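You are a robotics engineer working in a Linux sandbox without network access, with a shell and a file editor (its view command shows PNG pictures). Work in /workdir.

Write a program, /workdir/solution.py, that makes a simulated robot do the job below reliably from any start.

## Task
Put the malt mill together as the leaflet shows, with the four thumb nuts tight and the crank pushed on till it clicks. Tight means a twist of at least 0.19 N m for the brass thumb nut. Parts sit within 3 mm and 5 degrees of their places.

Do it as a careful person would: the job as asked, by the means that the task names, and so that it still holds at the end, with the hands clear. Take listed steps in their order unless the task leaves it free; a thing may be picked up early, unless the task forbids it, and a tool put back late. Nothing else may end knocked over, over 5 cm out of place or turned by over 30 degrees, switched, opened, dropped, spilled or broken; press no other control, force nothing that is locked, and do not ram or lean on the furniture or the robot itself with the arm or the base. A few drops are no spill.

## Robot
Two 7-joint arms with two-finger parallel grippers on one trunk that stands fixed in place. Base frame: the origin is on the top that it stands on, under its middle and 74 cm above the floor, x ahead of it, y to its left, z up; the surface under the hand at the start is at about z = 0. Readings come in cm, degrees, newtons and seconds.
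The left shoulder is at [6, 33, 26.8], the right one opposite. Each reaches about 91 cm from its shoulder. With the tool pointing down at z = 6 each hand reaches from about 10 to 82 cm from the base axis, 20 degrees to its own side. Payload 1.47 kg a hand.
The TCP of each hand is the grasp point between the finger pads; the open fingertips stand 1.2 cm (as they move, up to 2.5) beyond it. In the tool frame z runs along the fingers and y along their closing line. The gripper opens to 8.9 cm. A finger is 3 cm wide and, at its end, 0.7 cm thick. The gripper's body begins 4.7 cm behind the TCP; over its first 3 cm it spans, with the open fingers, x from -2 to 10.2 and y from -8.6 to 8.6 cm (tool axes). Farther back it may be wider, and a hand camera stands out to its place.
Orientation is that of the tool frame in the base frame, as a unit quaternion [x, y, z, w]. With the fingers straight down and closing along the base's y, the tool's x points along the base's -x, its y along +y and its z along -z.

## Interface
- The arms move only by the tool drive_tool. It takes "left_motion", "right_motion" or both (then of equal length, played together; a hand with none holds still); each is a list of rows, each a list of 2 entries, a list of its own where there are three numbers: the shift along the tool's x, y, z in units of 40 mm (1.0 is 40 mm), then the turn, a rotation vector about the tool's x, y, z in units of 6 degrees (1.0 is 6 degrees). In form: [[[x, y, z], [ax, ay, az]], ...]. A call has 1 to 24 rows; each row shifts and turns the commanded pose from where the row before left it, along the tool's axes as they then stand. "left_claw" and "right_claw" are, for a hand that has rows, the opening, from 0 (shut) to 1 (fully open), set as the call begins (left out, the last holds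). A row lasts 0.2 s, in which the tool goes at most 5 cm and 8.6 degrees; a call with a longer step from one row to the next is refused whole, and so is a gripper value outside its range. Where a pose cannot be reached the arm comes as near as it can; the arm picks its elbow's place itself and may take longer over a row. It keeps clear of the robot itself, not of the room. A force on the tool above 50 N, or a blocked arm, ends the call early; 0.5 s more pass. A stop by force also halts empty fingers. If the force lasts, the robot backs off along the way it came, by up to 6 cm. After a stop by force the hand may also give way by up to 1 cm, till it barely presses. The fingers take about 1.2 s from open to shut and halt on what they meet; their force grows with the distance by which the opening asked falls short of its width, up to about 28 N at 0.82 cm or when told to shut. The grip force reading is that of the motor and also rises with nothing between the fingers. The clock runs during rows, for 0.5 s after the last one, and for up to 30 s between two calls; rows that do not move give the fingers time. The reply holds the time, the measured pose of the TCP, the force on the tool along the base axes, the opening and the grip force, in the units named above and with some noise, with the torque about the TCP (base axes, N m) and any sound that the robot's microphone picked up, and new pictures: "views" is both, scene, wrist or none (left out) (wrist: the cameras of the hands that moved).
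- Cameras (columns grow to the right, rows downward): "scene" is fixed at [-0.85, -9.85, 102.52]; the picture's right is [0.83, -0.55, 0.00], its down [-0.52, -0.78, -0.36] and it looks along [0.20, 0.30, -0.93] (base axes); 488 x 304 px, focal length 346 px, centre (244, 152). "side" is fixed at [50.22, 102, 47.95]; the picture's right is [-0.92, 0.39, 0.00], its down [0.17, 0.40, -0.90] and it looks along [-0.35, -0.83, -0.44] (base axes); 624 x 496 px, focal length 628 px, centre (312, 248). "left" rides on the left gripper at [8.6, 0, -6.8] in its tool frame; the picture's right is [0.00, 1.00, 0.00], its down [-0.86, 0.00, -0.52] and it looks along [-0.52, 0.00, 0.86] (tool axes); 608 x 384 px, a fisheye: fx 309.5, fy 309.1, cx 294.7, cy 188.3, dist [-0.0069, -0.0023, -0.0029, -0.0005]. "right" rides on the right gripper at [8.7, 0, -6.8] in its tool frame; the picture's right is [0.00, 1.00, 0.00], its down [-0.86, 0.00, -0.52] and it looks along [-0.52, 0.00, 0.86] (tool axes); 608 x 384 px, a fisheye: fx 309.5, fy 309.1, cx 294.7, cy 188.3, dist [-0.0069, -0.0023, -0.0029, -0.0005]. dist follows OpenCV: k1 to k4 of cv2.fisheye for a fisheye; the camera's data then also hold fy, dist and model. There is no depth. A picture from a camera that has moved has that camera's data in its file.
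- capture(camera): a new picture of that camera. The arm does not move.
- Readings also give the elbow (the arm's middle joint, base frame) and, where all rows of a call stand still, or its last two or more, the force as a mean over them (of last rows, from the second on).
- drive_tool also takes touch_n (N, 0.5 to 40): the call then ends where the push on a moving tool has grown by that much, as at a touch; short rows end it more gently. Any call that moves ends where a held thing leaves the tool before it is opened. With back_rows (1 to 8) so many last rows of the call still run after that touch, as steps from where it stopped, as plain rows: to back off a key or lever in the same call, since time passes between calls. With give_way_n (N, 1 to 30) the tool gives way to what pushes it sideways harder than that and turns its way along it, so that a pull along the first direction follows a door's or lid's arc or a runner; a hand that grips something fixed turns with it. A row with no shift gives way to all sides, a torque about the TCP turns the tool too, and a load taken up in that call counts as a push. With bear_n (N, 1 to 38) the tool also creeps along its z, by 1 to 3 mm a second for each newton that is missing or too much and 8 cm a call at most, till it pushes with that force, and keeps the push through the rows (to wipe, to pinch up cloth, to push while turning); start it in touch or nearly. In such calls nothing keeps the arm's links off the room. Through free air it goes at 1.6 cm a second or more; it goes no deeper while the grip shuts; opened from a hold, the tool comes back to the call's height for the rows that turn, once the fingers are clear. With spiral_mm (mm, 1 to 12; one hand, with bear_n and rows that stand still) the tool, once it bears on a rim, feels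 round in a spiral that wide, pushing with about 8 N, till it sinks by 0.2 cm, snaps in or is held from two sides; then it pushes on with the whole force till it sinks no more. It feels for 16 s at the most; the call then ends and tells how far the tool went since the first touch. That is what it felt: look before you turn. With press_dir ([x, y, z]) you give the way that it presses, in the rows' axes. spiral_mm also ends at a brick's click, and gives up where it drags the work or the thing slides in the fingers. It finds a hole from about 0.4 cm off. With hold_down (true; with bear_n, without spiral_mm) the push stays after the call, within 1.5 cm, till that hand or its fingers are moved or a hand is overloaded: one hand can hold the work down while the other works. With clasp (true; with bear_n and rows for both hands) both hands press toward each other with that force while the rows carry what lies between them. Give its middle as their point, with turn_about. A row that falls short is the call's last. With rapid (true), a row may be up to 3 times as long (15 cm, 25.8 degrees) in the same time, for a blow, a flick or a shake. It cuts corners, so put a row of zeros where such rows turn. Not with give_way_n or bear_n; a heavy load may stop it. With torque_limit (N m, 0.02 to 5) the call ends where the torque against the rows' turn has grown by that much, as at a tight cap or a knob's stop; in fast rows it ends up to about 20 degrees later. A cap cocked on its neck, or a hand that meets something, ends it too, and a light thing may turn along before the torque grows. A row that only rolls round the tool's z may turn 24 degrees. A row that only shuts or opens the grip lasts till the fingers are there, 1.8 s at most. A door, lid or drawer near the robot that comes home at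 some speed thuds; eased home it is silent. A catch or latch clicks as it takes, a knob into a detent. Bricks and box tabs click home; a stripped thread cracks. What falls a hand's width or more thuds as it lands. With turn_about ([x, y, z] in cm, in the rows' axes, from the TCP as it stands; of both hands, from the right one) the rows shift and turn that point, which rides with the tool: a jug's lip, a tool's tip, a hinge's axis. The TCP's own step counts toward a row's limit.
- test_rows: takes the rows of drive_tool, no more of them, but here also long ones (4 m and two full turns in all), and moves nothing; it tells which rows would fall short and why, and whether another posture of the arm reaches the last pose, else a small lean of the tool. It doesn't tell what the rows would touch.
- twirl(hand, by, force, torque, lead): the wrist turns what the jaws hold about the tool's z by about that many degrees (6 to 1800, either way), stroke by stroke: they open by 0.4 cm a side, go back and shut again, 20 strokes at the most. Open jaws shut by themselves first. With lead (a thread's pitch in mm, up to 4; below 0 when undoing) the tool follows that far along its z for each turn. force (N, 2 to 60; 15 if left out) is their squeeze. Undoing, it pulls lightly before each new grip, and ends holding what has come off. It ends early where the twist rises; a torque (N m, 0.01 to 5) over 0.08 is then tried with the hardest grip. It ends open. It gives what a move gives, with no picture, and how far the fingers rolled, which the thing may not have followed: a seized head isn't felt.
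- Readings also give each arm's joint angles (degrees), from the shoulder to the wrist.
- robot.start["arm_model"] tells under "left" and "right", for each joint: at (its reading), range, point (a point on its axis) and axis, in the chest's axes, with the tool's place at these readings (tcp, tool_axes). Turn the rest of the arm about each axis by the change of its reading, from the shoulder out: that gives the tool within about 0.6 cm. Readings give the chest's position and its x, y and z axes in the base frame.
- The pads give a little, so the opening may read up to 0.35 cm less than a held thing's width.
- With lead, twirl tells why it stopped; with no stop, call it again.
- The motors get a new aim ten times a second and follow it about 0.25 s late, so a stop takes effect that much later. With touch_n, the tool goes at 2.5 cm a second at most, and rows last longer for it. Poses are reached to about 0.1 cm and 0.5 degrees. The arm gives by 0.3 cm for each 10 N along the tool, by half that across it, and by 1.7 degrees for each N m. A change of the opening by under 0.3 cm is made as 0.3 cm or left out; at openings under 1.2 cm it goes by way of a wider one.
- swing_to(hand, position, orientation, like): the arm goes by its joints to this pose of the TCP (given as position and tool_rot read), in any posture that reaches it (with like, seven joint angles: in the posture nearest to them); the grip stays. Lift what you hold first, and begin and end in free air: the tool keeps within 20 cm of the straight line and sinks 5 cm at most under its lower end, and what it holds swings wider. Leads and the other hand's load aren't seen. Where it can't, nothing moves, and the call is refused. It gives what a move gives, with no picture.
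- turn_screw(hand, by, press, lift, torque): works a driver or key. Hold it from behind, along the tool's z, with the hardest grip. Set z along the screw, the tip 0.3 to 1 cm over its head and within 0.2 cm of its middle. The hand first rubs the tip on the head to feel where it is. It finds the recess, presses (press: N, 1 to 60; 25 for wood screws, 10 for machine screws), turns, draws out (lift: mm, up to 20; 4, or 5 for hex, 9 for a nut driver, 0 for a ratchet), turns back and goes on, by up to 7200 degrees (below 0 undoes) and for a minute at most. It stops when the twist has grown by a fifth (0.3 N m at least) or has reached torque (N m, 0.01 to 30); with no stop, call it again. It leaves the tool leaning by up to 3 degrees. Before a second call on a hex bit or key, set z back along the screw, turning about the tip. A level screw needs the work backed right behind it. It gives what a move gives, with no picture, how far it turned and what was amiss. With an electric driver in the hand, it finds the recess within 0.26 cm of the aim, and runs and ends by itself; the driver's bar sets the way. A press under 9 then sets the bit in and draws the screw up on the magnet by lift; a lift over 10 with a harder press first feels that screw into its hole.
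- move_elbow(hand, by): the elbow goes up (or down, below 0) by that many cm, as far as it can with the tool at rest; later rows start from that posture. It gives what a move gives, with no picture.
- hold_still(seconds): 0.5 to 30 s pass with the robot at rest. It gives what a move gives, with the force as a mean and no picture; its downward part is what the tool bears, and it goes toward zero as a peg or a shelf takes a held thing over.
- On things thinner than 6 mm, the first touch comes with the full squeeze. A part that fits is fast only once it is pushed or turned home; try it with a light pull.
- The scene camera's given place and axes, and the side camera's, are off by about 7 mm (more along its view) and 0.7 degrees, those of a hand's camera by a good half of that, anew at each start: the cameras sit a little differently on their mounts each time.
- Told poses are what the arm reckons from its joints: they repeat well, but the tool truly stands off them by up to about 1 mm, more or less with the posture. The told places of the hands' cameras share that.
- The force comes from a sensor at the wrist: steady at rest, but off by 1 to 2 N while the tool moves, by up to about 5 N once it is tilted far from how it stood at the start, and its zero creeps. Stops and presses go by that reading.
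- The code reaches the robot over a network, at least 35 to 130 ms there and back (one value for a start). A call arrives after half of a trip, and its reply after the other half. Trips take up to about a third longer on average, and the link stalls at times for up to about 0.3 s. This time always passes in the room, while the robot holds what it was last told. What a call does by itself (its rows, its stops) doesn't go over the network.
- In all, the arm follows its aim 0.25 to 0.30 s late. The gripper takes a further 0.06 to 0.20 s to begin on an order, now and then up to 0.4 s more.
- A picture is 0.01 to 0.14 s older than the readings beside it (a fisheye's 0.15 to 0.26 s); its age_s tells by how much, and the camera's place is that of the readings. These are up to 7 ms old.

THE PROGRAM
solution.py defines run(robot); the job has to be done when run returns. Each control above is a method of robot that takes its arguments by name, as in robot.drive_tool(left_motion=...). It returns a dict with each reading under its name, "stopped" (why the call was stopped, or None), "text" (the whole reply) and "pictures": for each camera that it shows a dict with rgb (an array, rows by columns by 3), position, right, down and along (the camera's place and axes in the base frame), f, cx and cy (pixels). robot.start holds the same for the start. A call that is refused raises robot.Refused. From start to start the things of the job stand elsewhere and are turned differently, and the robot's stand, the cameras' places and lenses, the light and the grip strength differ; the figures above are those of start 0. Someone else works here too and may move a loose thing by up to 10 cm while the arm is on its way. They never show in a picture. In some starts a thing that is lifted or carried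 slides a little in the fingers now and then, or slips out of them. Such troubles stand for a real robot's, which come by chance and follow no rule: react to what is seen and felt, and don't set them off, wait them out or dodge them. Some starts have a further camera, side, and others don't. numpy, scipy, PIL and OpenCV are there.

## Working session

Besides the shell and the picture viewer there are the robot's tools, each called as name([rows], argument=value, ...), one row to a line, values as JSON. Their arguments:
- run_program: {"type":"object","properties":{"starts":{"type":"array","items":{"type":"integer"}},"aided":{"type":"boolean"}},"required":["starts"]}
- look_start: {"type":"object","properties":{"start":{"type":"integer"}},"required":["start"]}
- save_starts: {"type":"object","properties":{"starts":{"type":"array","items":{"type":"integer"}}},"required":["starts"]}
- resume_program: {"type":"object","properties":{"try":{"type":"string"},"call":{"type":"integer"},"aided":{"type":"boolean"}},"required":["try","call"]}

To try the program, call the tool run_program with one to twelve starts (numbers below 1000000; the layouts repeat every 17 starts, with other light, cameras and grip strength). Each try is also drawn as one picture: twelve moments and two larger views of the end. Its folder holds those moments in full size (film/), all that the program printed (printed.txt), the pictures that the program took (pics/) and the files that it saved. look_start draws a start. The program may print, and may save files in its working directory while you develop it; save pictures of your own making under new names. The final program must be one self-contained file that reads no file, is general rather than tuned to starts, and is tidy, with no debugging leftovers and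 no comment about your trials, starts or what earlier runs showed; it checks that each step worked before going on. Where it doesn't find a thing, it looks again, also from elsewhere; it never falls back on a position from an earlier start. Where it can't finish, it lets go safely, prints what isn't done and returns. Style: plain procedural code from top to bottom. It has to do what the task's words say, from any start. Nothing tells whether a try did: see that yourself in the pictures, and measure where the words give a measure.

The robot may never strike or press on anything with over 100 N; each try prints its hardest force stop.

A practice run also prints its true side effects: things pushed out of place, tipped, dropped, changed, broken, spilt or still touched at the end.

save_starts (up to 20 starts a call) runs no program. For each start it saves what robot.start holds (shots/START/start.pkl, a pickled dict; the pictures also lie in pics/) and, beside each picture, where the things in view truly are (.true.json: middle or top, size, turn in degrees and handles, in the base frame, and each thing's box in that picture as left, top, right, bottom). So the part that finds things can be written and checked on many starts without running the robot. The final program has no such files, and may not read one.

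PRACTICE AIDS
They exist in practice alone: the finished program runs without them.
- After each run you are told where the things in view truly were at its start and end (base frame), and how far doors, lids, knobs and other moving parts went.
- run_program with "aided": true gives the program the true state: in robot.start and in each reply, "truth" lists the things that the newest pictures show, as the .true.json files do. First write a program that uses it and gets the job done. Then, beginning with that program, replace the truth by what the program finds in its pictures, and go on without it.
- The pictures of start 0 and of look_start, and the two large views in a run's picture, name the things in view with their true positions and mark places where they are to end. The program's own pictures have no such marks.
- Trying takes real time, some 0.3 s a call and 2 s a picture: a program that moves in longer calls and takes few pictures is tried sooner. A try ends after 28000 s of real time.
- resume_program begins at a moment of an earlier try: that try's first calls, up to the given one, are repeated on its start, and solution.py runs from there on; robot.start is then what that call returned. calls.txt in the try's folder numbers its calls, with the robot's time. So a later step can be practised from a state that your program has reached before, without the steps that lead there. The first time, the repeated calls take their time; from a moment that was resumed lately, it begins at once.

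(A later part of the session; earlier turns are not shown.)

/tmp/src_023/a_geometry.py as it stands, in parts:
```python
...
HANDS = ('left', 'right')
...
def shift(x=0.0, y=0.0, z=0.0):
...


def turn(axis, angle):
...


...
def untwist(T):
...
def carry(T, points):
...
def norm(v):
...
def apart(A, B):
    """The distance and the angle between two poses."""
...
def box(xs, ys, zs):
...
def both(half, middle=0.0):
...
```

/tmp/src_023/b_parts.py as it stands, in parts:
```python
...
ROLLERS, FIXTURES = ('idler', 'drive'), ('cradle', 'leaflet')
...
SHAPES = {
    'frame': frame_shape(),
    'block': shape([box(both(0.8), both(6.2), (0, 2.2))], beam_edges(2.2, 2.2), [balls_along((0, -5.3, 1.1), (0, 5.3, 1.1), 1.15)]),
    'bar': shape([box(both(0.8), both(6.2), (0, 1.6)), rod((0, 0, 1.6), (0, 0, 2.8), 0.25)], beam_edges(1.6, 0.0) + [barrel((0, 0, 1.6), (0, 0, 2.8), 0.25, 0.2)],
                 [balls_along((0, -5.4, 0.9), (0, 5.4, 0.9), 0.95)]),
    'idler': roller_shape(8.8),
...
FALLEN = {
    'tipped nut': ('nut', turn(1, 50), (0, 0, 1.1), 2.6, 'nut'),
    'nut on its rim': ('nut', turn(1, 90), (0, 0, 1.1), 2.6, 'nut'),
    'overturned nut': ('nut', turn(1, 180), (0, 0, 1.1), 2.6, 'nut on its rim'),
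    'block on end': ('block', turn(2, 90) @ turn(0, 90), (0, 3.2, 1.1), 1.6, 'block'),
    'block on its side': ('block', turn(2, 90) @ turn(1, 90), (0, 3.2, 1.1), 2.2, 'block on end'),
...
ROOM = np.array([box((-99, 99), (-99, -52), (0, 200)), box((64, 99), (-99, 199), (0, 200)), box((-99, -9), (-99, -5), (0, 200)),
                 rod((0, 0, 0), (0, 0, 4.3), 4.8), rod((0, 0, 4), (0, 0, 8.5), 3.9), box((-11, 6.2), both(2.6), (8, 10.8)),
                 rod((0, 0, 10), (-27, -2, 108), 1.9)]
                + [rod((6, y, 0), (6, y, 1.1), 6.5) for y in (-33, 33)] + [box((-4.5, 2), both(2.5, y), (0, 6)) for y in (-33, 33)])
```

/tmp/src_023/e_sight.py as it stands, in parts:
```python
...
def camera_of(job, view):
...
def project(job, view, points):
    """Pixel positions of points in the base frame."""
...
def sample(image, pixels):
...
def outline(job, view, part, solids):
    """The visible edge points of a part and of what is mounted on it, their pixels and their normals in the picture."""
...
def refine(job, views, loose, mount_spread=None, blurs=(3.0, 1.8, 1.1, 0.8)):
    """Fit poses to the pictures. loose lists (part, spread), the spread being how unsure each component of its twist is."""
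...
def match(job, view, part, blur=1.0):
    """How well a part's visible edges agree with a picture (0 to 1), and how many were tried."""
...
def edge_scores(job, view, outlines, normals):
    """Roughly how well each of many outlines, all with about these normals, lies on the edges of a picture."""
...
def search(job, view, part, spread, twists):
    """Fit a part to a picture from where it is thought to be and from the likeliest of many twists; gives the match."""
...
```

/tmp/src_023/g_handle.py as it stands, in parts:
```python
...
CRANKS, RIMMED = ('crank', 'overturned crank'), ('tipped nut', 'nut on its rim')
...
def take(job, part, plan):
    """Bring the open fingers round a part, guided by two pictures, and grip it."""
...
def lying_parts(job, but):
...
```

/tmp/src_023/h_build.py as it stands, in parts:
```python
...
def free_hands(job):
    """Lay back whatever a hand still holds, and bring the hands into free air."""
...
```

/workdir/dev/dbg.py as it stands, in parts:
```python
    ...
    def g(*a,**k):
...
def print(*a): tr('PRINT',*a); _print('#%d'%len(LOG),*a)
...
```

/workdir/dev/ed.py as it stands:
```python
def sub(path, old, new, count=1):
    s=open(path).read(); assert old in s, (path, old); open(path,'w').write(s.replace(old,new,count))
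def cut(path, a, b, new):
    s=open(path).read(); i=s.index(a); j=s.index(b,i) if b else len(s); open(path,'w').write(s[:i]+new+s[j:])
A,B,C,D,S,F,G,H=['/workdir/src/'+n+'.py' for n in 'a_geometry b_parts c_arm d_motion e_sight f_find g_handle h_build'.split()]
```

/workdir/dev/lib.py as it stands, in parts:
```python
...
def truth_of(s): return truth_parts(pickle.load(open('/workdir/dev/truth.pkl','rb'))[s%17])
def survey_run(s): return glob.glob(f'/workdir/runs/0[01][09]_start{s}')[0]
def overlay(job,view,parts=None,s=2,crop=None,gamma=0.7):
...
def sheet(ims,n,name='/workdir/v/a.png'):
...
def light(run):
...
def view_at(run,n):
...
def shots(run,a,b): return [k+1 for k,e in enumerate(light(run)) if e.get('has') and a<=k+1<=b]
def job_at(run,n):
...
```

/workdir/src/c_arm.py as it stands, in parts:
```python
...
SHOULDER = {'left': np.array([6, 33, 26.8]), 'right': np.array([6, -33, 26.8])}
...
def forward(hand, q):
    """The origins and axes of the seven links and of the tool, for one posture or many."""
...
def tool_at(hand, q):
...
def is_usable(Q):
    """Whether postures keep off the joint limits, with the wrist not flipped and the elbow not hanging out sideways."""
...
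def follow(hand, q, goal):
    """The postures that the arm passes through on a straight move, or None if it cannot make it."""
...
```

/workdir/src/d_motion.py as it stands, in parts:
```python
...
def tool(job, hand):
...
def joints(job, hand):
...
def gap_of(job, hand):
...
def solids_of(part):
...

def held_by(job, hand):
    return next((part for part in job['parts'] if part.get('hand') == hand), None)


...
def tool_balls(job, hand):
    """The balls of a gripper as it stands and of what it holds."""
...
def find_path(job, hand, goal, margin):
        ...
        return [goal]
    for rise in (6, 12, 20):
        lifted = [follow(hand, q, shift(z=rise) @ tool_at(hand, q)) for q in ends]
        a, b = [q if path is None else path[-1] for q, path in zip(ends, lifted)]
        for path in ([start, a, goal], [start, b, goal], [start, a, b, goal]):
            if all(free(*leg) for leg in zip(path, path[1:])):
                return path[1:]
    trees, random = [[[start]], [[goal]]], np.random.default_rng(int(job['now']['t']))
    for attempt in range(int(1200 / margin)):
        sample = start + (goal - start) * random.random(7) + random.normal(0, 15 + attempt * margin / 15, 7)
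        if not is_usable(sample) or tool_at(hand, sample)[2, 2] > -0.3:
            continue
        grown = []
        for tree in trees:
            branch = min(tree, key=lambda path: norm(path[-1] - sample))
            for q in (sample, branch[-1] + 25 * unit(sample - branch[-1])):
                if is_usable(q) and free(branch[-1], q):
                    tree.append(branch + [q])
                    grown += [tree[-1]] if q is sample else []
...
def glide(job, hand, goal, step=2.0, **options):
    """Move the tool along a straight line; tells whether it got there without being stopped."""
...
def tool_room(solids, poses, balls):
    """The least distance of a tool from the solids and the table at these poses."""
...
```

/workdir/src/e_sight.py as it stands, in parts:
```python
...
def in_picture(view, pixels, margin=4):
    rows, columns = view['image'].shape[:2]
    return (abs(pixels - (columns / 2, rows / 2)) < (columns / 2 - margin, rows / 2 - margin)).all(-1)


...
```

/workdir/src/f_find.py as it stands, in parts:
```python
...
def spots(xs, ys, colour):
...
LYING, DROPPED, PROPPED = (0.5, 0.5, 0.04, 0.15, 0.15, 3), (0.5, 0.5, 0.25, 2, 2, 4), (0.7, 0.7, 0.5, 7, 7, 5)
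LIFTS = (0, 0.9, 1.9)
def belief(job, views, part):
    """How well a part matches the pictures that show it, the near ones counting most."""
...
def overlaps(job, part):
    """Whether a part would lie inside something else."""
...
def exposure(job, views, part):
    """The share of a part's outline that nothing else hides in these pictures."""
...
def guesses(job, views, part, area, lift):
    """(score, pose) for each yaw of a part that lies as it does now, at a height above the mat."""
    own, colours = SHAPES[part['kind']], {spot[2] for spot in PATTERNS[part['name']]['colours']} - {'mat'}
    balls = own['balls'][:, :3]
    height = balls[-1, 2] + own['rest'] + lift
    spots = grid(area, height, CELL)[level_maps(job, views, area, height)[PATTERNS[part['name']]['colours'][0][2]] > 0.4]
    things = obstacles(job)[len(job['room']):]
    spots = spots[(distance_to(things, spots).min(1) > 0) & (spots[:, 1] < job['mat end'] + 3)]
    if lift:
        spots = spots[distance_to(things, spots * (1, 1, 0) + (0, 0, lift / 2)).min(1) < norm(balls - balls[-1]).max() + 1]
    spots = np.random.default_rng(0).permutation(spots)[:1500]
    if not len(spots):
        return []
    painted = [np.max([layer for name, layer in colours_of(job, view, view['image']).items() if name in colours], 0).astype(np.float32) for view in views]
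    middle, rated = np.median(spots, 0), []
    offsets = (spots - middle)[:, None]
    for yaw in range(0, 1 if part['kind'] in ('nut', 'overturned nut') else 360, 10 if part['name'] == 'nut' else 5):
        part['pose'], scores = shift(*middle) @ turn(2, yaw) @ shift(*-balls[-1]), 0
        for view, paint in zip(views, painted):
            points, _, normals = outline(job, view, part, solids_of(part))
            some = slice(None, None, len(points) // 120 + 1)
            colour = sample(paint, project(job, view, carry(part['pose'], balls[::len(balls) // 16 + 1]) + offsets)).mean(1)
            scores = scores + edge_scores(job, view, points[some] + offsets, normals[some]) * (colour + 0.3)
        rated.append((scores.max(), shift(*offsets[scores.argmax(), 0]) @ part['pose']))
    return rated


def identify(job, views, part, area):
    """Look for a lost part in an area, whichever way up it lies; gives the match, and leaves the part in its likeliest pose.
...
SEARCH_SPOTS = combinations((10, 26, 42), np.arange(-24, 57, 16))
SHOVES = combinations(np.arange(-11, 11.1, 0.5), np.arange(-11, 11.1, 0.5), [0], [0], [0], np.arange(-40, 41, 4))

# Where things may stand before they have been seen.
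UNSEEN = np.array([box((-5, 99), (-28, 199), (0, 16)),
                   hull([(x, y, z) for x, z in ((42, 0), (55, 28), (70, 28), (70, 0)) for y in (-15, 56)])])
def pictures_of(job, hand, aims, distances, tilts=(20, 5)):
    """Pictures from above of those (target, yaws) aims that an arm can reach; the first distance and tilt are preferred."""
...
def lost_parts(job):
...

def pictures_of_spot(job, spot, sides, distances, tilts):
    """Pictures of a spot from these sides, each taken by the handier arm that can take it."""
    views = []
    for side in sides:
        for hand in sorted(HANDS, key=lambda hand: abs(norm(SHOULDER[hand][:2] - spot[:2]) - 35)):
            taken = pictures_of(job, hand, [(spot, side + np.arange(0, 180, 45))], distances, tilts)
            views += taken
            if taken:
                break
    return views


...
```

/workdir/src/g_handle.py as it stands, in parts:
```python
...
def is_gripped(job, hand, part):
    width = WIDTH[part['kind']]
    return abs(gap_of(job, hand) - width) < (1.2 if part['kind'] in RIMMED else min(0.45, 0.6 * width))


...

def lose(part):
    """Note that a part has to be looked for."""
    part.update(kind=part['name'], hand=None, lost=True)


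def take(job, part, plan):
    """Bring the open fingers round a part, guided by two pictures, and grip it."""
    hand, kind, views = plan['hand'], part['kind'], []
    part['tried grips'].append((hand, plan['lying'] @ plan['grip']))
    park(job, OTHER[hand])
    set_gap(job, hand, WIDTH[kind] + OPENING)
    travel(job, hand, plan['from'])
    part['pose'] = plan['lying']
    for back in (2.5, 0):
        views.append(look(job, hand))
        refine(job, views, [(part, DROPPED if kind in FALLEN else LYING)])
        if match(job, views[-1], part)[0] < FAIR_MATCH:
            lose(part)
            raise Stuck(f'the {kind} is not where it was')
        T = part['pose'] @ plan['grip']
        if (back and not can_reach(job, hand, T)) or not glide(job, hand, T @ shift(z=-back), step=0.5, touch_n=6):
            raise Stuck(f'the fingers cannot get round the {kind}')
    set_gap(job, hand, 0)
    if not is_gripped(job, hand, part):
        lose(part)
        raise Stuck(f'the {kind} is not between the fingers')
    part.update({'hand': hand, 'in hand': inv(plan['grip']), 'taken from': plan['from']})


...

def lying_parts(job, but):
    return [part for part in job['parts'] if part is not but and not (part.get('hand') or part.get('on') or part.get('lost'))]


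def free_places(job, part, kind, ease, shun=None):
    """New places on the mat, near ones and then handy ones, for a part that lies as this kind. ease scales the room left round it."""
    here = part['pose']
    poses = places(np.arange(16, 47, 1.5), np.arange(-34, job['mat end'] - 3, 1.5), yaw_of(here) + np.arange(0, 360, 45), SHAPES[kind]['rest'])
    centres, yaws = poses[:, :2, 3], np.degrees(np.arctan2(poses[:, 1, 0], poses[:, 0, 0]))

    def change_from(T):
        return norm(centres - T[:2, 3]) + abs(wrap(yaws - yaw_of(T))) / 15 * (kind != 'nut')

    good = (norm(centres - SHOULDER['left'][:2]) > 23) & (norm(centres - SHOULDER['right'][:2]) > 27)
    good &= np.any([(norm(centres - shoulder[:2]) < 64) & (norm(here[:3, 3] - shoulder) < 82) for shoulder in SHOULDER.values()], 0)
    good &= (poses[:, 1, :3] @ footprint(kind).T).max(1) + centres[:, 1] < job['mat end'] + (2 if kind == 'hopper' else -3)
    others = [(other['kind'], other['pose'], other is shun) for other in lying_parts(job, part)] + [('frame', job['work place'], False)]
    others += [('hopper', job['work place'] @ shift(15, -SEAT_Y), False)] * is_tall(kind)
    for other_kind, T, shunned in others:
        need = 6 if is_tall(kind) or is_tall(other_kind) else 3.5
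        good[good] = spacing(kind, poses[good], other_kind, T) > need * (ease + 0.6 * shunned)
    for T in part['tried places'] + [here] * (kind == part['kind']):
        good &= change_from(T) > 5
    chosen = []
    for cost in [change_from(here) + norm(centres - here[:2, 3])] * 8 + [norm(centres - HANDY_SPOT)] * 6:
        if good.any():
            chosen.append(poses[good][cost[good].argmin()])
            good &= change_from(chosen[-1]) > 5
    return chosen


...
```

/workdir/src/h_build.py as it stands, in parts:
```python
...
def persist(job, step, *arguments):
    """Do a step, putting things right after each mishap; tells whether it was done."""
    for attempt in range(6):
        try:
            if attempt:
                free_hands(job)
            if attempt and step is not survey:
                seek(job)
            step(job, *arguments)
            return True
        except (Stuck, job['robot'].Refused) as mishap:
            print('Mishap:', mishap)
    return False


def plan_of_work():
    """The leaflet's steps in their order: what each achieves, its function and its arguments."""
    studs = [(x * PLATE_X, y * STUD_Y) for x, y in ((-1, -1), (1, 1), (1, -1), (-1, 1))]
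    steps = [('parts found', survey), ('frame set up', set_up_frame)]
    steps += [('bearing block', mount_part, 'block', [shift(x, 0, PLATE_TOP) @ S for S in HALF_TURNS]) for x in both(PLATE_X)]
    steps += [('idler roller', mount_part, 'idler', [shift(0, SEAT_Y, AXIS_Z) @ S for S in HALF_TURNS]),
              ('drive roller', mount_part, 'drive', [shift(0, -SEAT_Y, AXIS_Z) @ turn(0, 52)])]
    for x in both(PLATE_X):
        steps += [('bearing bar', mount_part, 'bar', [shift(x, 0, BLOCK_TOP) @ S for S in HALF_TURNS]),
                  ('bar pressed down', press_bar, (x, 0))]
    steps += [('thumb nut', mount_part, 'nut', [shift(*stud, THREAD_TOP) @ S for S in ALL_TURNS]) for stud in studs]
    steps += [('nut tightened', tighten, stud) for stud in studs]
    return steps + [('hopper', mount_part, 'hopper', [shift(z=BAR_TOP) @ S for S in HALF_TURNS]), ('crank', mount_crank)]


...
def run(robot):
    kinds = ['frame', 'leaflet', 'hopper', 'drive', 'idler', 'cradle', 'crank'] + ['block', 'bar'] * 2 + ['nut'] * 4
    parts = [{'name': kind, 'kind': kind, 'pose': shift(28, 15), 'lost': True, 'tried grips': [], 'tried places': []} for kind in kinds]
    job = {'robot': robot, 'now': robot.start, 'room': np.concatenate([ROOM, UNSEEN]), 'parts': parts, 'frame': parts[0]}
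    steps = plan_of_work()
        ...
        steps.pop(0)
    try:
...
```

```bash
cd /workdir && cat > /tmp/e.py <<'E'
exec(open('/workdir/dev/ed.py').read())
sub(F,"    if lift:\n        spots = spots[distance_to","    if lift and part['kind'] not in ROLLERS:\n        spots = spots[distance_to")
sub(F,"(spots[:, 1] < job['mat end'] + 3)]","(spots[:, 1] < job['mat end'] + 3 + height)]")
cut(F,"def pictures_of_spot","def survey",'''def rise(job, hand, height):
    """Lift a tool straight up until all of it is above a height, if the arm can; gives the height of its lowest point."""
    balls = tool_balls(job, hand)
    lack = height - tool_room(ROOM[:1], [tool(job, hand)], balls)
    if lack > 0 and follow(hand, joints(job, hand), shift(z=lack) @ tool(job, hand)) is not None:
        glide(job, hand, shift(z=lack) @ tool(job, hand))
    return tool_room(ROOM[:1], [tool(job, hand)], balls)


def pictures_of_spot(job, spot, sides, distances, tilts):
    """Pictures of a spot from these sides, each by the handier arm that can take it. The tools keep above whatever is lost."""
    room, views = job['room'], []
    height = max([TALLEST.get(part['name'], 3) for part in lost_parts(job)], default=3)
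    job['room'] = np.array([*room, box(both(99), both(199), (-1, min(rise(job, hand, height + 3) for hand in HANDS).clip(0, height + 2) - 2))])
    try:
        for side in sides:
            for hand in sorted(HANDS, key=lambda hand: abs(norm(SHOULDER[hand][:2] - spot[:2]) - 35)):
                taken = pictures_of(job, hand, [(spot, side + np.arange(0, 180, 45))], distances, tilts)
                views += taken
                if taken:
                    break
    finally:
        job['room'] = room
    return views


def lose(part):
    """Note that a part has to be looked for."""
    part.update(kind=part['name'], hand=None, lost=True)


def review(job, view):
    """Note as lost each lying part that a picture ought to show well and does not."""
    for part in lying_parts(job, None):
        if part['kind'] not in FIXTURES and norm(camera_of(job, view)[:3, 3] - part['pose'][:3, 3]) < 48 and exposure(job, [view], part) > 0.7:
            before = part['pose']
            refine(job, [view], [(part, LYING)])
            score, count = match(job, view, part)
            part['pose'] = before
            if score < 0.35 and count > len(SHAPES[part['kind']]['edges']) / 4:
                lose(part)


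def recognise(job, view, part, spot):
    """Whether a lost part is seen near a spot in a picture, and again in close pictures from two sides."""
    if part is job['frame']:
        part['lost'] = False
        return search(job, view, part, LYING, SHOVES) > 0.55
    if identify(job, [view], part, spot + np.array([[-16], [16]])) < 0.45:
        return False
    middle, reach = carry(part['pose'], SHAPES[part['kind']]['balls'][:, :3].mean(0)), 3 if part['name'] == 'nut' else 12
    close = pictures_of_spot(job, middle, (0, 180), (30, 36) if part['name'] == 'hopper' else (21, 27, 33), (-10, 0, 15))
    return bool(close) and identify(job, close, part, middle[:2] + np.array([[-reach], [reach]])) > 0.58


def seek(job, place=None):
    """Look over a place, and look for lost parts: twice where the first was last seen, then outwards over the whole mat."""
    def wanted():
        return [part for part in lost_parts(job) if part['searches'] < 2]

    last = wanted()[0]['pose'][:2, 3] if wanted() else place
    if last is None:
        return
    for k, spot in enumerate([last, last, *sorted(SEARCH_SPOTS, key=lambda spot: norm(spot - last))]):
        for view in pictures_of_spot(job, np.r_[spot, 0], [180 * k], (34, 42), (20, 5)):
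            review(job, view)
            for part in wanted():
                before = part['pose']
                if recognise(job, view, part, spot):
                    part.update(lost=False, spread=LYING if part is job['frame'] else DROPPED)
                else:
                    part.update(lost=True, kind=part['name'], pose=before)
        if not wanted():
            return
    for part in wanted():
        part['searches'] += 1


''')
sub(F,"# Where things may stand before they have been seen.\n","# How high a part can stand, and where things may stand before they have been seen.\nTALLEST = {'hopper': 17, 'frame': 15, 'block': 12.5, 'bar': 12.5}\n")
cut(G,"def lose(part):","def take(","")
sub(G,"DROPPED if kind in FALLEN else LYING","part['spread']")
cut(G,"def lying_parts(","def free_places","")
sub(D,"def held_by(","""def lying_parts(job, but):
    return [part for part in job['parts'] if part is not but and not (part.get('hand') or part.get('on') or part.get('lost'))]


def held_by(""")
sub(G,"""    return abs(gap_of(job, hand) - width) < (1.2 if part['kind'] in RIMMED else min(0.45, 0.6 * width))""",
"""    slack = 1.2 if part['kind'] in RIMMED else 0.45
    return -min(slack, 0.6 * width) < gap_of(job, hand) - width < slack""")
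sub(D,"""        if not is_usable(sample) or tool_at(hand, sample)[2, 2] > -0.3:""","""        T = tool_at(hand, sample)
        if not is_usable(sample) or T[2, 2] > -0.3 or T[2, 3] > top + 5 + attempt * margin / 20:""")
sub(D,"""    for attempt in range(int(1200 / margin)):""","""    top = forward(hand, ends)[0][:, 7, 2].max()
    for attempt in range(int(1200 / margin)):""")
cut(H,"    for attempt in range(6):","def plan_of_work",'''    for attempt in range(8):
        try:
            if attempt:
                place = min((tool(job, hand)[:3, 3] for hand in HANDS), key=lambda place: place[2])
                free_hands(job)
            if attempt and step is not survey:
                seek(job, place[:2])
            step(job, *arguments)
            return True
        except (Stuck, job['robot'].Refused) as mishap:
            print('Mishap:', mishap)
    return False


''')
sub(H,"""    parts = [{'name': kind, 'kind': kind, 'pose': shift(28, 15), 'lost': True, 'tried grips': [], 'tried places': []} for kind in kinds]""",
"""    parts = [{'name': kind, 'kind': kind, 'pose': shift(28, 15), 'spread': LYING, 'lost': True, 'searches': 0, 'tried grips': [], 'tried places': []}
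             for kind in kinds]""")
E
python3 /tmp/e.py; cat > dev/i4.py <<'E'
exec(open('/workdir/dev/lib.py').read())
# review statistics: matches of lying parts in overview pictures of the forced-drop runs
import re
rows=[]
for r in ('170','174','179'):
    run='023_start'+r
    ns=sorted({int(l.split()[0]) for l in open(f'/workdir/runs/{run}/trace.txt') if ' identify 1 ' in l})
    ns=[n for n in ns if light(run)[n-1].get('has')][::int(sys.argv[1])]
    for n in ns:
        job=job_at(run,n); v=view_at(run,n)
        for p in lying_parts(job,None):
            d=norm(camera_of(job,v)[:3,3]-p['pose'][:3,3])
            if p['kind'] in FIXTURES or d>48: continue
            e=exposure(job,[v],p)
            if e<=0.7: continue
            b=p['pose']; refine(job,[v],[(p,LYING)]); s,c=match(job,v,p); p['pose']=b
            if c>len(SHAPES[p['kind']]['edges'])/4: rows.append((r,n,p['kind'],round(s,2),round(d),b[:2,3].round()))
import collections
for k in sorted({r[2] for r in rows}): print(k,len([r for r in rows if r[2]==k]),np.percentile([r[3] for r in rows if r[2]==k],[0,2,10,50]))
low=collections.OrderedDict()
for r in rows: low.setdefault((r[0],r[2],tuple(r[5])),[]).append((r[1],float(r[3])))
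for k,v in low.items():
    if min(s for _,s in v)<0.42: print(k[:2],np.array(k[2]),v[:9])
E
time python3 dev/i4.py 5
```

```text
bar 87 [0.55  0.607 0.656 0.82 ]
bar on end 2 [0.59  0.593 0.604 0.66 ]
bar on its side 4 [0.66  0.662 0.672 0.745]
block 63 [0.64  0.662 0.68  0.73 ]
block on end 2 [0.71  0.711 0.713 0.725]
block on its side 110 [0.36  0.662 0.7   0.83 ]
crank 174 [0.34  0.564 0.72  0.77 ]
drive 12 [0.15  0.264 0.671 0.71 ]
frame 63 [0.1   0.207 0.5   0.68 ]
hopper 133 [0.07  0.08  0.122 0.71 ]
hopper on end 1 [0.12 0.12 0.12 0.12]
hopper on its side 9 [0.27  0.336 0.598 0.72 ]
idler 73 [0.51  0.524 0.56  0.64 ]
nut 448 [0.39 0.7  0.74 0.8 ]
nut on its rim 85 [0.12  0.268 0.45  0.63 ]
overturned crank 2 [0.24 0.24 0.24 0.24]
overturned hopper 1 [0.18 0.18 0.18 0.18]
overturned nut 46 [0.23  0.383 0.605 0.71 ]
tipped nut 2 [0.6   0.607 0.633 0.765]
('170', 'frame') [29. 15.] [(61, 0.79), (295, 0.57), (324, 0.58), (346, 0.65), (366, 0.59), (395, 0.59), (419, 0.66), (441, 0.58), (470, 0.58)]
('170', 'block on its side') [27. 36.] [(295, 0.71), (309, 0.7), (366, 0.7), (380, 0.72), (441, 0.7), (455, 0.74), (512, 0.83), (525, 0.81), (581, 0.86)]
('170', 'hopper') [40. 54.] [(512, 0.13), (581, 0.13), (669, 0.15), (773, 0.13), (878, 0.12), (985, 0.14), (1076, 0.13), (1164, 0.14), (1253, 0.14)]
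('170', 'nut on its rim') [18.  7.] [(2210, 0.78), (2266, 0.71), (2320, 0.69), (2414, 0.69), (2451, 0.48), (2478, 0.49), (2532, 0.43), (2542, 0.63), (2616, 0.5)]
('170', 'overturned nut') [16. 10.] [(2320, 0.71), (2414, 0.74), (2451, 0.63), (2478, 0.4), (2532, 0.61), (2542, 0.61), (2616, 0.66), (2630, 0.59), (2711, 0.7)]
('170', 'overturned nut') [ 1. 64.] [(3121, 0.69), (3214, 0.7), (3309, 0.68), (3416, 0.72), (4456, 0.62), (4593, 0.75), (4693, 0.23)]
('170', 'nut') [ 31. -24.] [(3461, 0.39)]
('170', 'nut on its rim') [ 32. -23.] [(3499, 0.72), (3574, 0.58), (3595, 0.72), (3758, 0.56), (3788, 0.75), (3916, 0.61), (3949, 0.56), (3980, 0.76), (4056, 0.6)]
('170', 'overturned hopper') [23. 56.] [(4324, 0.18)]
('170', 'frame') [31. 15.] [(4543, 0.2), (4561, 0.23), (4726, 0.1)]
('170', 'hopper on end') [ 9. 50.] [(4693, 0.12)]
('174', 'nut on its rim') [19. -0.] [(2583, 0.29)]
('174', 'nut on its rim') [43. 59.] [(3176, 0.12)]
('174', 'drive') [28. 64.] [(3290, 0.15)]
('174', 'overturned crank') [40. -2.] [(3979, 0.24), (4192, 0.24)]
('174', 'hopper on its side') [36. 59.] [(4050, 0.27)]
('179', 'crank') [43. -9.] [(3082, 0.34), (3101, 0.44)]
real	0m50.788s
user	0m49.566s
sys	0m1.188s
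```

```bash
cd /workdir && cat > /tmp/e.py <<'E'
exec(open('/workdir/dev/ed.py').read())
cut(F,"def rise(","def lose(",'''def lowest(job, hand):
    """The height of the lowest point of a tool."""
    balls = tool_balls(job, hand)
    return (carry(tool(job, hand), balls[:, :3])[:, 2] - balls[:, 3]).min()


def pictures_of_spot(job, spot, sides, distances, tilts):
    """Pictures of a spot from these sides, each by the handier arm that can take it. The tools keep above whatever is lost."""
    room, views = job['room'], []
    height = max([TALLEST.get(part['name'], 3) for part in lost_parts(job)], default=3)
    for hand in HANDS:
        above = shift(z=height + 3 - lowest(job, hand)) @ tool(job, hand)
        if lowest(job, hand) < height + 2 and follow(hand, joints(job, hand), above) is not None:
            glide(job, hand, above)
        height = min(height, lowest(job, hand) - 2)
    job['room'] = np.array([*room, box(both(99), both(199), (-9, height))])
    try:
        for side in sides:
            for hand in sorted(HANDS, key=lambda hand: abs(norm(SHOULDER[hand][:2] - spot[:2]) - 35)):
                taken = pictures_of(job, hand, [(spot, side + np.arange(0, 180, 45))], distances, tilts)
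                views += taken
                if taken:
                    break
    finally:
        job['room'] = room
    return views


''')
sub(F,"if score < 0.35 and count","if score < 0.3 and count")
E
python3 /tmp/e.py; cat dev/p6.py dev/fakeall.sh; cat dev/fake.py | head -70
```

```text
# offline: whole sequence with a kinematic stand-in (no vision, no contact)
import glob,sys,os,pickle,time
src=''.join(open(f).read() for f in sorted(glob.glob('/workdir/src/*.py')))+open('/workdir/dev/dbg.py').read()
exec(compile(src,'all','exec'))
L=open('/workdir/dev/lib.py').read(); exec(L[L.index('def truth_parts'):L.index('def survey_run')])
MATEND=[62,62,67,62,62,62,67,67,67,57,57,62,62,62,67,56.5,62]
def stack():
    f=sys._getframe(); o=[]
    while f: o.append(f.f_code.co_name); f=f.f_back
    return o
inside=lambda n: n in stack()
class Fake:
    class Refused(Exception): pass
    def __init__(s,start):
        st=pickle.load(open(f'/workdir/shots/{start}/start.pkl','rb')); s.q={h:np.array(st[h+'_joint angles']) for h in HANDS}; s.gap={h:8.88 for h in HANDS}; s.t=0; s.start=s.state(); s.low=99
    def state(s,**k):
        r=dict(stopped=None,text='',pictures={},t=s.t)
        for h in HANDS:
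            T=tool_at(h,s.q[h]); r.update({h+'_position':T[:3,3],h+'_tool_rot':Rotation.from_matrix(T[:3,:3]).as_quat(),h+'_joint angles':s.q[h],h+'_finger_gap':s.gap[h],h+'_contact_force':[0,0,0],h+'_ft_torque':[0,0,0],h+'_grip_force':0})
        r.update(k); return r
    def swing_to(s,hand,position,orientation,like):
        s.t+=1+abs(s.q[hand]-like).max()/50; s.q[hand]=np.array(like); return s.state()
    def test_rows(s,**a): return dict(text='')
    def twirl(s,**a): s.t+=25; s.gap[a['hand']]=3.6; return s.state(stopped='torque asked for')
    def drive_tool(s,**a):
        h='left' if 'left_motion' in a else 'right'; job=JOB['job']; T=tool_at(h,s.q[h]); s.t+=0.6
        if h+'_claw' in a:
            g=a[h+'_claw']*FULL_GAP; s.t+=0.5
            if g==0:
                near=[p for p in job['parts'] if p['kind'] in WIDTH and (p.get('hand')==h or (not p.get('hand') and distance_to(solids_of(p),carry(T,[(x,y,z) for x in (-1,0,1) for y in np.linspace(-.5,.5,9)*s.gap[h] for z in (1.6,2.2)])).min()<0.15))]
                near.sort(key=lambda p:(p.get('hand')!=h,p['kind']!='nut',p['kind'] in('frame','cradle')))
                g=WIDTH[near[0]['kind']] if near else 0
            s.gap[h]=g
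        for d,r in a[h+'_motion']:
            v=np.r_[np.array(d)*4,np.array(r)*6]; s.t+=max(0.2,norm(v[:3])/2.5*('touch_n' in a))
            if not v.any(): continue
            if 'touch_n' in a and inside('press_bar'): v=v*5/5.4
            T=T@twist(v); P=follow(h,s.q[h],T)
            if P is None: tr('  FAKE cannot follow',s.q[h],stack()[4:9]); return s.state(text='out of reach')
            s.q[h]=P[-1]
            room=arm_room(job,h,P[-1:],tool_balls(job,h))[0]
            if room<0.5: tr('  FAKE arm room',room,stack()[4:9])
        if a.get('hold_down'): s.held=True; tr('  HELD',carry(inv(job['frame']['pose']),T[:3,3]),T[:3,2],h,'room',arm_room(job,h,s.q[h][None],tool_balls(job,h)))
        if inside('bear_on_hub'): return s.state(text='heard: snap')
        if a.get('torque_limit'): return s.state(stopped='torque')
        return s.state()
load_on_hub=lambda job,crank: (np.array([-4.0 if sys._getframe(1).f_code.co_name=='mount_crank' else sys._getframe(1).f_locals['push'],0,0,0,0,0]),np.eye(4))
look=lambda job,hand: {'hand':hand}
refine=lambda *a,**k: None
match=lambda *a,**k: (0.8,100)
search=lambda *a,**k: 0.8
def survey(job):
    T=truth_of(S)
    for p in job['parts']:
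        q=next(q for q in T if q['kind']==p['kind']); T.remove(q) if False else T.pop([id(x) for x in T].index(id(q))); p.update(pose=q['pose'],lost=False)
    job['mount']={h:MOUNT for h in HANDS}; job['mat end']=MATEND[S%17]; job['room']=np.array([*ROOM,box((-99,99),(job['mat end']+3,199),(0,10.5))])
_pp=print
def print(*a):
    if a[0]=='Mishap:' and 'first' not in JOB:
        JOB['first']=1; pickle.dump({k:v for k,v in JOB['job'].items() if k!='robot'},open('first.pkl','wb'))
    _pp(*a)
for S in map(int,sys.argv[1:]):
    os.makedirs(f'/workdir/fake/{S}',exist_ok=True); os.chdir(f'/workdir/fake/{S}'); LOG.clear(); TRACE.clear(); JOB.clear(); t=time.time(); os.path.exists('first.pkl') and os.remove('first.pkl')
    R=Fake(S); run(R); os.remove('log.pkl'); pickle.dump({k:v for k,v in JOB['job'].items() if k!='robot'},open('last.pkl','wb'))
    _print('layout',S,'sim %.0f real %.0f'%(R.t,time.time()-t),'takes',sum('took' in l for l in TRACE),'fake',sum('FAKE' in l for l in TRACE),'frame',JOB['job']['frame']['pose'][:2,3],round(yaw_of(JOB['job']['frame']['pose'])),flush=True)
#!/bin/bash
export OMP_NUM_THREADS=1; cd /workdir; python3 dev/p6.py 0 1 2 3 4 5 6 7 8 > /tmp/a.txt 2>&1 & python3 dev/p6.py 9 10 11 12 13 14 15 16 > /tmp/b.txt 2>&1; wait; cat /tmp/a.txt /tmp/b.txt | grep -v "put together" | grep -v "^  File" | cut -c1-130 | sed 's/^#[0-9]* //' | uniq -c
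# kinematic stand-in for the robot, for planning tests
from lib import *
class Fake:
    class Refused(Exception): pass
    def __init__(s,start):
        s.start=pickle.load(open(f'/workdir/shots/{start}/start.pkl','rb')); s.q={h:np.array(s.start[h+'_joint angles']) for h in HANDS}; s.gap={h:8.88 for h in HANDS}; s.n=0; s.verbose=True
    def state(s):
        r=dict(stopped=None,text='',pictures=s.start['pictures'],t=0)
        for h in HANDS:
            T=tool_at(h,s.q[h]); r.update({h+'_position':T[:3,3],h+'_tool_rot':Rotation.from_matrix(T[:3,:3]).as_quat(),h+'_joint angles':s.q[h],h+'_finger_gap':s.gap[h]})
        return r
    def swing_to(s,hand,position,orientation,like):
        s.q[hand]=np.array(like); s.n+=1
        if s.verbose: print('  swing',hand,np.round(position),np.round(like))
        return s.state()
    def drive_tool(s,**a): return s.state()
```

```bash
cd /workdir
(dev/fakeall.sh > /tmp/fakeall.txt 2>&1 &) ; cat > dev/i5.py <<'E'
exec(open('/workdir/dev/lib.py').read())
ims=[]
for r,n,name,P in (('170',134,'block',(17.85,45.3)),('174',245,'block',(33.9,40.1)),('174',1256,'bar',(47.5,60.6)),('174',1776,'bar',(35.5,60.5)),('174',1468,'bar',(21.1,4.2)),('179',663,'bar',(38.2,8.5)),('174',1914,'bar',(22.9,0.8)),
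    ('170',2447,'nut',(25.45,-6.75)),('170',2913,'nut',(24.5,17.5)),('174',2400,'nut',(26.3,-12.2)),('170',3461,'nut',(32.1,-23.3)),('170',3379,'nut',(37.5,-5.4)),('179',208,'idler',(28.4,-9.6)),('174',3182,'hopper',(35,59)),('174',3877,'crank',(36.1,6.1)),('179',2537,'hopper',(33.9,42.9))):
    run='023_start'+r; ns=shots(run,n-30,n+2)[-2:] if name=='crank' else shots(run,n-30,n)[-2:]; job=job_at(run,ns[-1]); V=[view_at(run,k) for k in ns]
    part=min((p for p in job['parts'] if p['name']==name and not p.get('on')),key=lambda p:norm(p['pose'][:2,3]-P)); part.update(lost=True,hand=None)
    reach=3 if name=='nut' else 12
    t=time.time(); s=identify(job,V,part,np.array(P)+np.array([[-reach],[reach]]))
    print(r,ns,'%.2f'%s,part['kind'],part['pose'][:3,3].round(1),'tilt %.0f'%np.degrees(np.arccos(part['pose'][2,2].clip(-1,1))),'%.1fs'%(time.time()-t),flush=True)
    part['lost']=False
    ims.append(cv2.resize(overlay(job,V[-1],[part],s=2,crop=30)[:400,:500],(380,300)))
sheet(ims,4)
E
OMP_NUM_THREADS=1 python3 dev/i5.py
```

```text
170 [132, 134] 0.58 block [17.8 45.3  0.1] tilt 3 13.4s
174 [243, 245] 0.81 block on its side [33.9 40.1  1.7] tilt 8 15.5s
174 [1254, 1256] 0.29 bar [49.5 66.8  2.1] tilt 16 28.2s
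174 [1774, 1776] 0.39 bar on end [26.4 60.   8.7] tilt 4 28.7s
174 [1465, 1468] 0.51 bar [21.3  3.8  1. ] tilt 12 33.5s
179 [659, 663] 0.58 bar on its side [34.9  8.4  0.7] tilt 5 33.0s
174 [1912, 1914] 0.33 bar [21.4  4.3  1.4] tilt 2 35.1s
170 [2445, 2447] 0.51 nut on its rim [27.1 -6.8  2. ] tilt 4 2.5s
170 [2910, 2913] 0.23 tipped nut [22.7 16.2  0.6] tilt 2 1.4s
174 [2398, 2400] 0.41 nut on its rim [ 26.6 -12.4   2.3] tilt 3 3.4s
170 [3459, 3461] 0.61 nut on its rim [ 32.1 -23.3   1.2] tilt 0 0.8s
170 [3377, 3379] 0.62 tipped nut [37.4 -5.3  0.3] tilt 7 1.4s
179 [206, 208] 0.59 idler [28.4 -9.6  2.1] tilt 0 6.4s
174 [3180, 3182] 0.25 hopper on its side [34.2 59.2  4.3] tilt 1 61.6s
174 [3874, 3877] 0.27 crank [29.9  4.3  2.8] tilt 5 5.4s
179 [2535, 2537] 0.74 hopper on its side [33.9 42.9  3.6] tilt 10 61.0s
```

View /workdir/v/a.png

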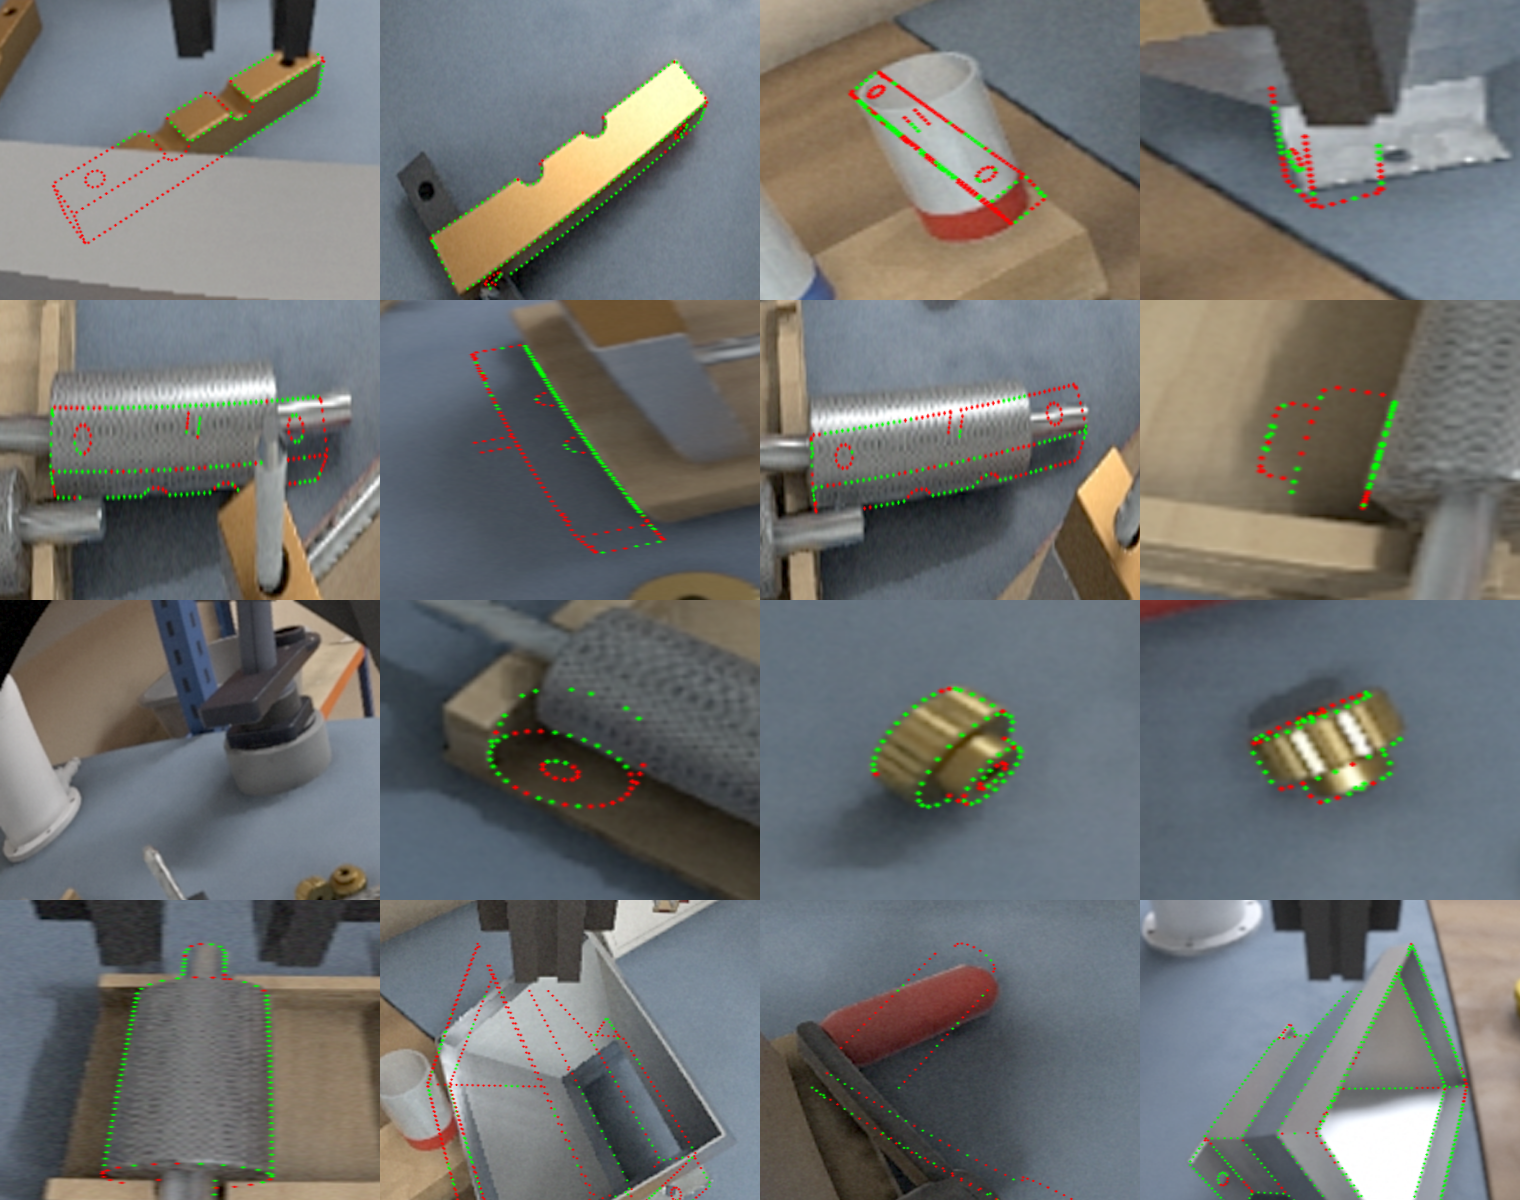

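```bash
cd /workdir && cat > dev/i6.py <<'E'
exec(open('/workdir/dev/lib.py').read())
import cProfile,pstats
for r,n,name,P in (('179',663,'bar',(38.2,8.5)),('170',134,'block',(17.85,45.3)),('170',2447,'nut',(25.45,-6.75)),('170',3461,'nut',(32.1,-23.3)),('170',3379,'nut',(37.5,-5.4)),('179',208,'idler',(28.4,-9.6)),('179',2085,'nut',(36.8,-1)),('170',2187,'nut',(17.6,7.4))):
    run='023_start'+r; ns=shots(run,n-30,n)[-2:]; job=job_at(run,ns[-1]); V=[view_at(run,k) for k in ns]
    part=min((p for p in job['parts'] if p['name']==name and not p.get('on')),key=lambda p:norm(p['pose'][:2,3]-P)); part.update(lost=True,hand=None)
    reach=3 if name=='nut' else 12
    pr=cProfile.Profile(); pr.enable(); s=identify(job,V,part,np.array(P)+np.array([[-reach],[reach]])); pr.disable()
    part['lost']=False
    print(r,ns,'%.2f'%s,part['kind'],[(round(float(a),2),b) for a,b in [match(job,v,part) for v in V]],'exp %.2f'%exposure(job,V,part),flush=True)
    if name=='bar': pstats.Stats(pr).sort_stats('cumtime').print_stats(14)
E
OMP_NUM_THREADS=1 python3 dev/i6.py | grep -v "^$" | cut -c1-130
```

```text
179 [659, 663] 0.58 bar on its side [(0.66, 25), (0.57, 240)] exp 0.75
         1667814 function calls (1666462 primitive calls) in 32.567 seconds
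   Ordered by: cumulative time
   List reduced from 243 to 14 due to restriction <14>
   ncalls  tottime  percall  cumtime  percall filename:lineno(function)
        1    0.004    0.004   32.567   32.567 /workdir/src/f_find.py:196(identify)
        9    3.236    0.360   29.248    3.250 /workdir/src/f_find.py:169(guesses)
     1296    4.249    0.003   21.801    0.017 /workdir/src/e_sight.py:162(edge_scores)
     6504    6.451    0.001   11.669    0.002 /workdir/src/e_sight.py:23(project)
     3150    2.808    0.001    7.169    0.002 /workdir/src/e_sight.py:32(in_picture)
    55233    4.659    0.000    4.659    0.000 {method 'reduce' of 'numpy.ufunc' objects}
     3150    0.015    0.000    4.250    0.001 {method 'all' of 'numpy.ndarray' objects}
     9894    3.364    0.000    3.368    0.000 /workdir/src/a_geometry.py:58(carry)
     1800    0.250    0.000    2.828    0.002 /workdir/src/e_sight.py:63(outline)
       36    0.045    0.001    2.129    0.059 /workdir/src/e_sight.py:104(refine)
      450    0.023    0.000    1.678    0.004 /workdir/src/e_sight.py:55(screens)
     1818    1.230    0.001    1.298    0.001 /workdir/src/a_geometry.py:139(hidden)
      450    0.015    0.000    1.297    0.003 /workdir/src/e_sight.py:41(finger_solids)
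170 [132, 134] 0.58 block [(0.71, 224), (0.42, 208)] exp 0.95
170 [2445, 2447] 0.51 nut on its rim [(0.63, 71), (0.44, 66)] exp 0.99
170 [3459, 3461] 0.61 nut on its rim [(0.52, 64), (0.68, 75)] exp 0.99
170 [3377, 3379] 0.62 tipped nut [(0.68, 72), (0.56, 64)] exp 0.99
179 [206, 208] 0.59 idler [(0.56, 139), (0.62, 150)] exp 0.96
179 [2083, 2085] 0.64 nut on its rim [(0.56, 64), (0.71, 66)] exp 0.99
170 [2184, 2187] 0.65 nut on its rim [(0.65, 65), (0.65, 72)] exp 0.99
```

```bash
cd /workdir && cat > /tmp/e.py <<'E'
exec(open('/workdir/dev/ed.py').read())
sub(S,"    return (abs(pixels - (columns / 2, rows / 2)) < (columns / 2 - margin, rows / 2 - margin)).all(-1)",
"    return (abs(pixels[..., 0] - columns / 2) < columns / 2 - margin) & (abs(pixels[..., 1] - rows / 2) < rows / 2 - margin)")
cut(F,"        part['pose'], scores = shift(*middle)","    return rated",'''        part['pose'] = shift(*middle) @ turn(2, yaw) @ shift(*-balls[-1])
        inside = carry(part['pose'], balls[::len(balls) // 16 + 1]) + offsets
        colour = np.mean([sample(paint, project(job, view, inside)).mean(1) for view, paint in zip(views, painted)], 0)
        likely, scores = colour >= 0.6 * colour.max(), 0
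        for view in views:
            points, _, normals = outline(job, view, part, solids_of(part))
            some = slice(None, None, len(points) // 120 + 1)
            scores = scores + edge_scores(job, view, points[some] + offsets[likely], normals[some]) * (colour[likely] + 0.3)
        rated.append((scores.max(), shift(*offsets[likely][scores.argmax(), 0]) @ part['pose']))
''')
sub(F,"np.array([[-reach], [reach]])) > 0.58","np.array([[-reach], [reach]])) > (0.63 if part['name'] == 'bar' else 0.56)")
E
python3 /tmp/e.py; cat > dev/i7.py <<'E'
exec(open('/workdir/dev/lib.py').read())
ims=[]
rng=np.random.default_rng(0)
TUMBLES=rng.uniform(-1,1,(12000,6))*(2,2,1.5,22,22,15)
for r,n,name,P in (('174',3182,'hopper',(35,59)),('174',3877,'crank',(36.1,6.1))):
    run='023_start'+r; ns=shots(run,n-30,n+2)[-2:] if name=='crank' else shots(run,n-30,n)[-2:]; job=job_at(run,ns[-1]); V=[view_at(run,k) for k in ns]
    part=min((p for p in job['parts'] if p['name']==name and not p.get('on')),key=lambda p:norm(p['pose'][:2,3]-P)); part.update(lost=True,hand=None)
    area=np.array(P)+np.array([[-12],[12]]); fits=[]; t=time.time()
    for part['kind'],lift in itertools.product([name]+[k for k in FALLEN if FALLEN[k][0]==name],(0,1.5)):
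        part['lost']=True
        rated=sorted(guesses(job,V,part,area,lift),key=lambda g:-g[0])
        for _ in range(2):
            if not rated: break
            s0,T=rated[0]; part.update(pose=T,lost=False)
            for v in V: search(job,v,part,PROPPED,TUMBLES)
            refine(job,V,[(part,PROPPED)]); fits.append((belief(job,V,part),part['kind'],part['pose'],s0,overlaps(job,part)))
            rated=[g for g in rated if apart(g[1],T)[1]>25]
    fits.sort(key=lambda f:-f[0])
    for f in fits[:3]: print(r,'%.2f'%f[0],f[1],untwist(f[2]).round(1),'%.2f'%f[3],f[4],'%.0fs'%(time.time()-t))
    part.update(kind=fits[0][1],pose=fits[0][2],lost=False)
    for v in V: ims.append(cv2.resize(overlay(job,v,[part],s=1),(608,384)))
sheet(ims,2)
E
OMP_NUM_THREADS=1 python3 dev/i7.py
```

```text
174 0.73 hopper on its side [ 35.   58.    1.7  14.8 -24.2  62. ] 0.86 False 37s
174 0.73 hopper on its side [ 35.   58.    1.7  14.8 -24.2  62. ] 0.87 False 37s
174 0.29 hopper on end [  38.6   68.4    7.7   17.   -14.5 -104.7] 0.83 False 37s
174 0.60 crank [46.6  1.6  4.6 34.9 30.8 92.7] 0.95 False 4s
174 0.56 crank [ 31.1   6.9  -1.5   0.5  16.8 -46.9] 1.09 False 4s
174 0.31 overturned crank [ 37.9  -0.8   0.8  13.3   5.3 125.1] 0.93 False 4s
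```

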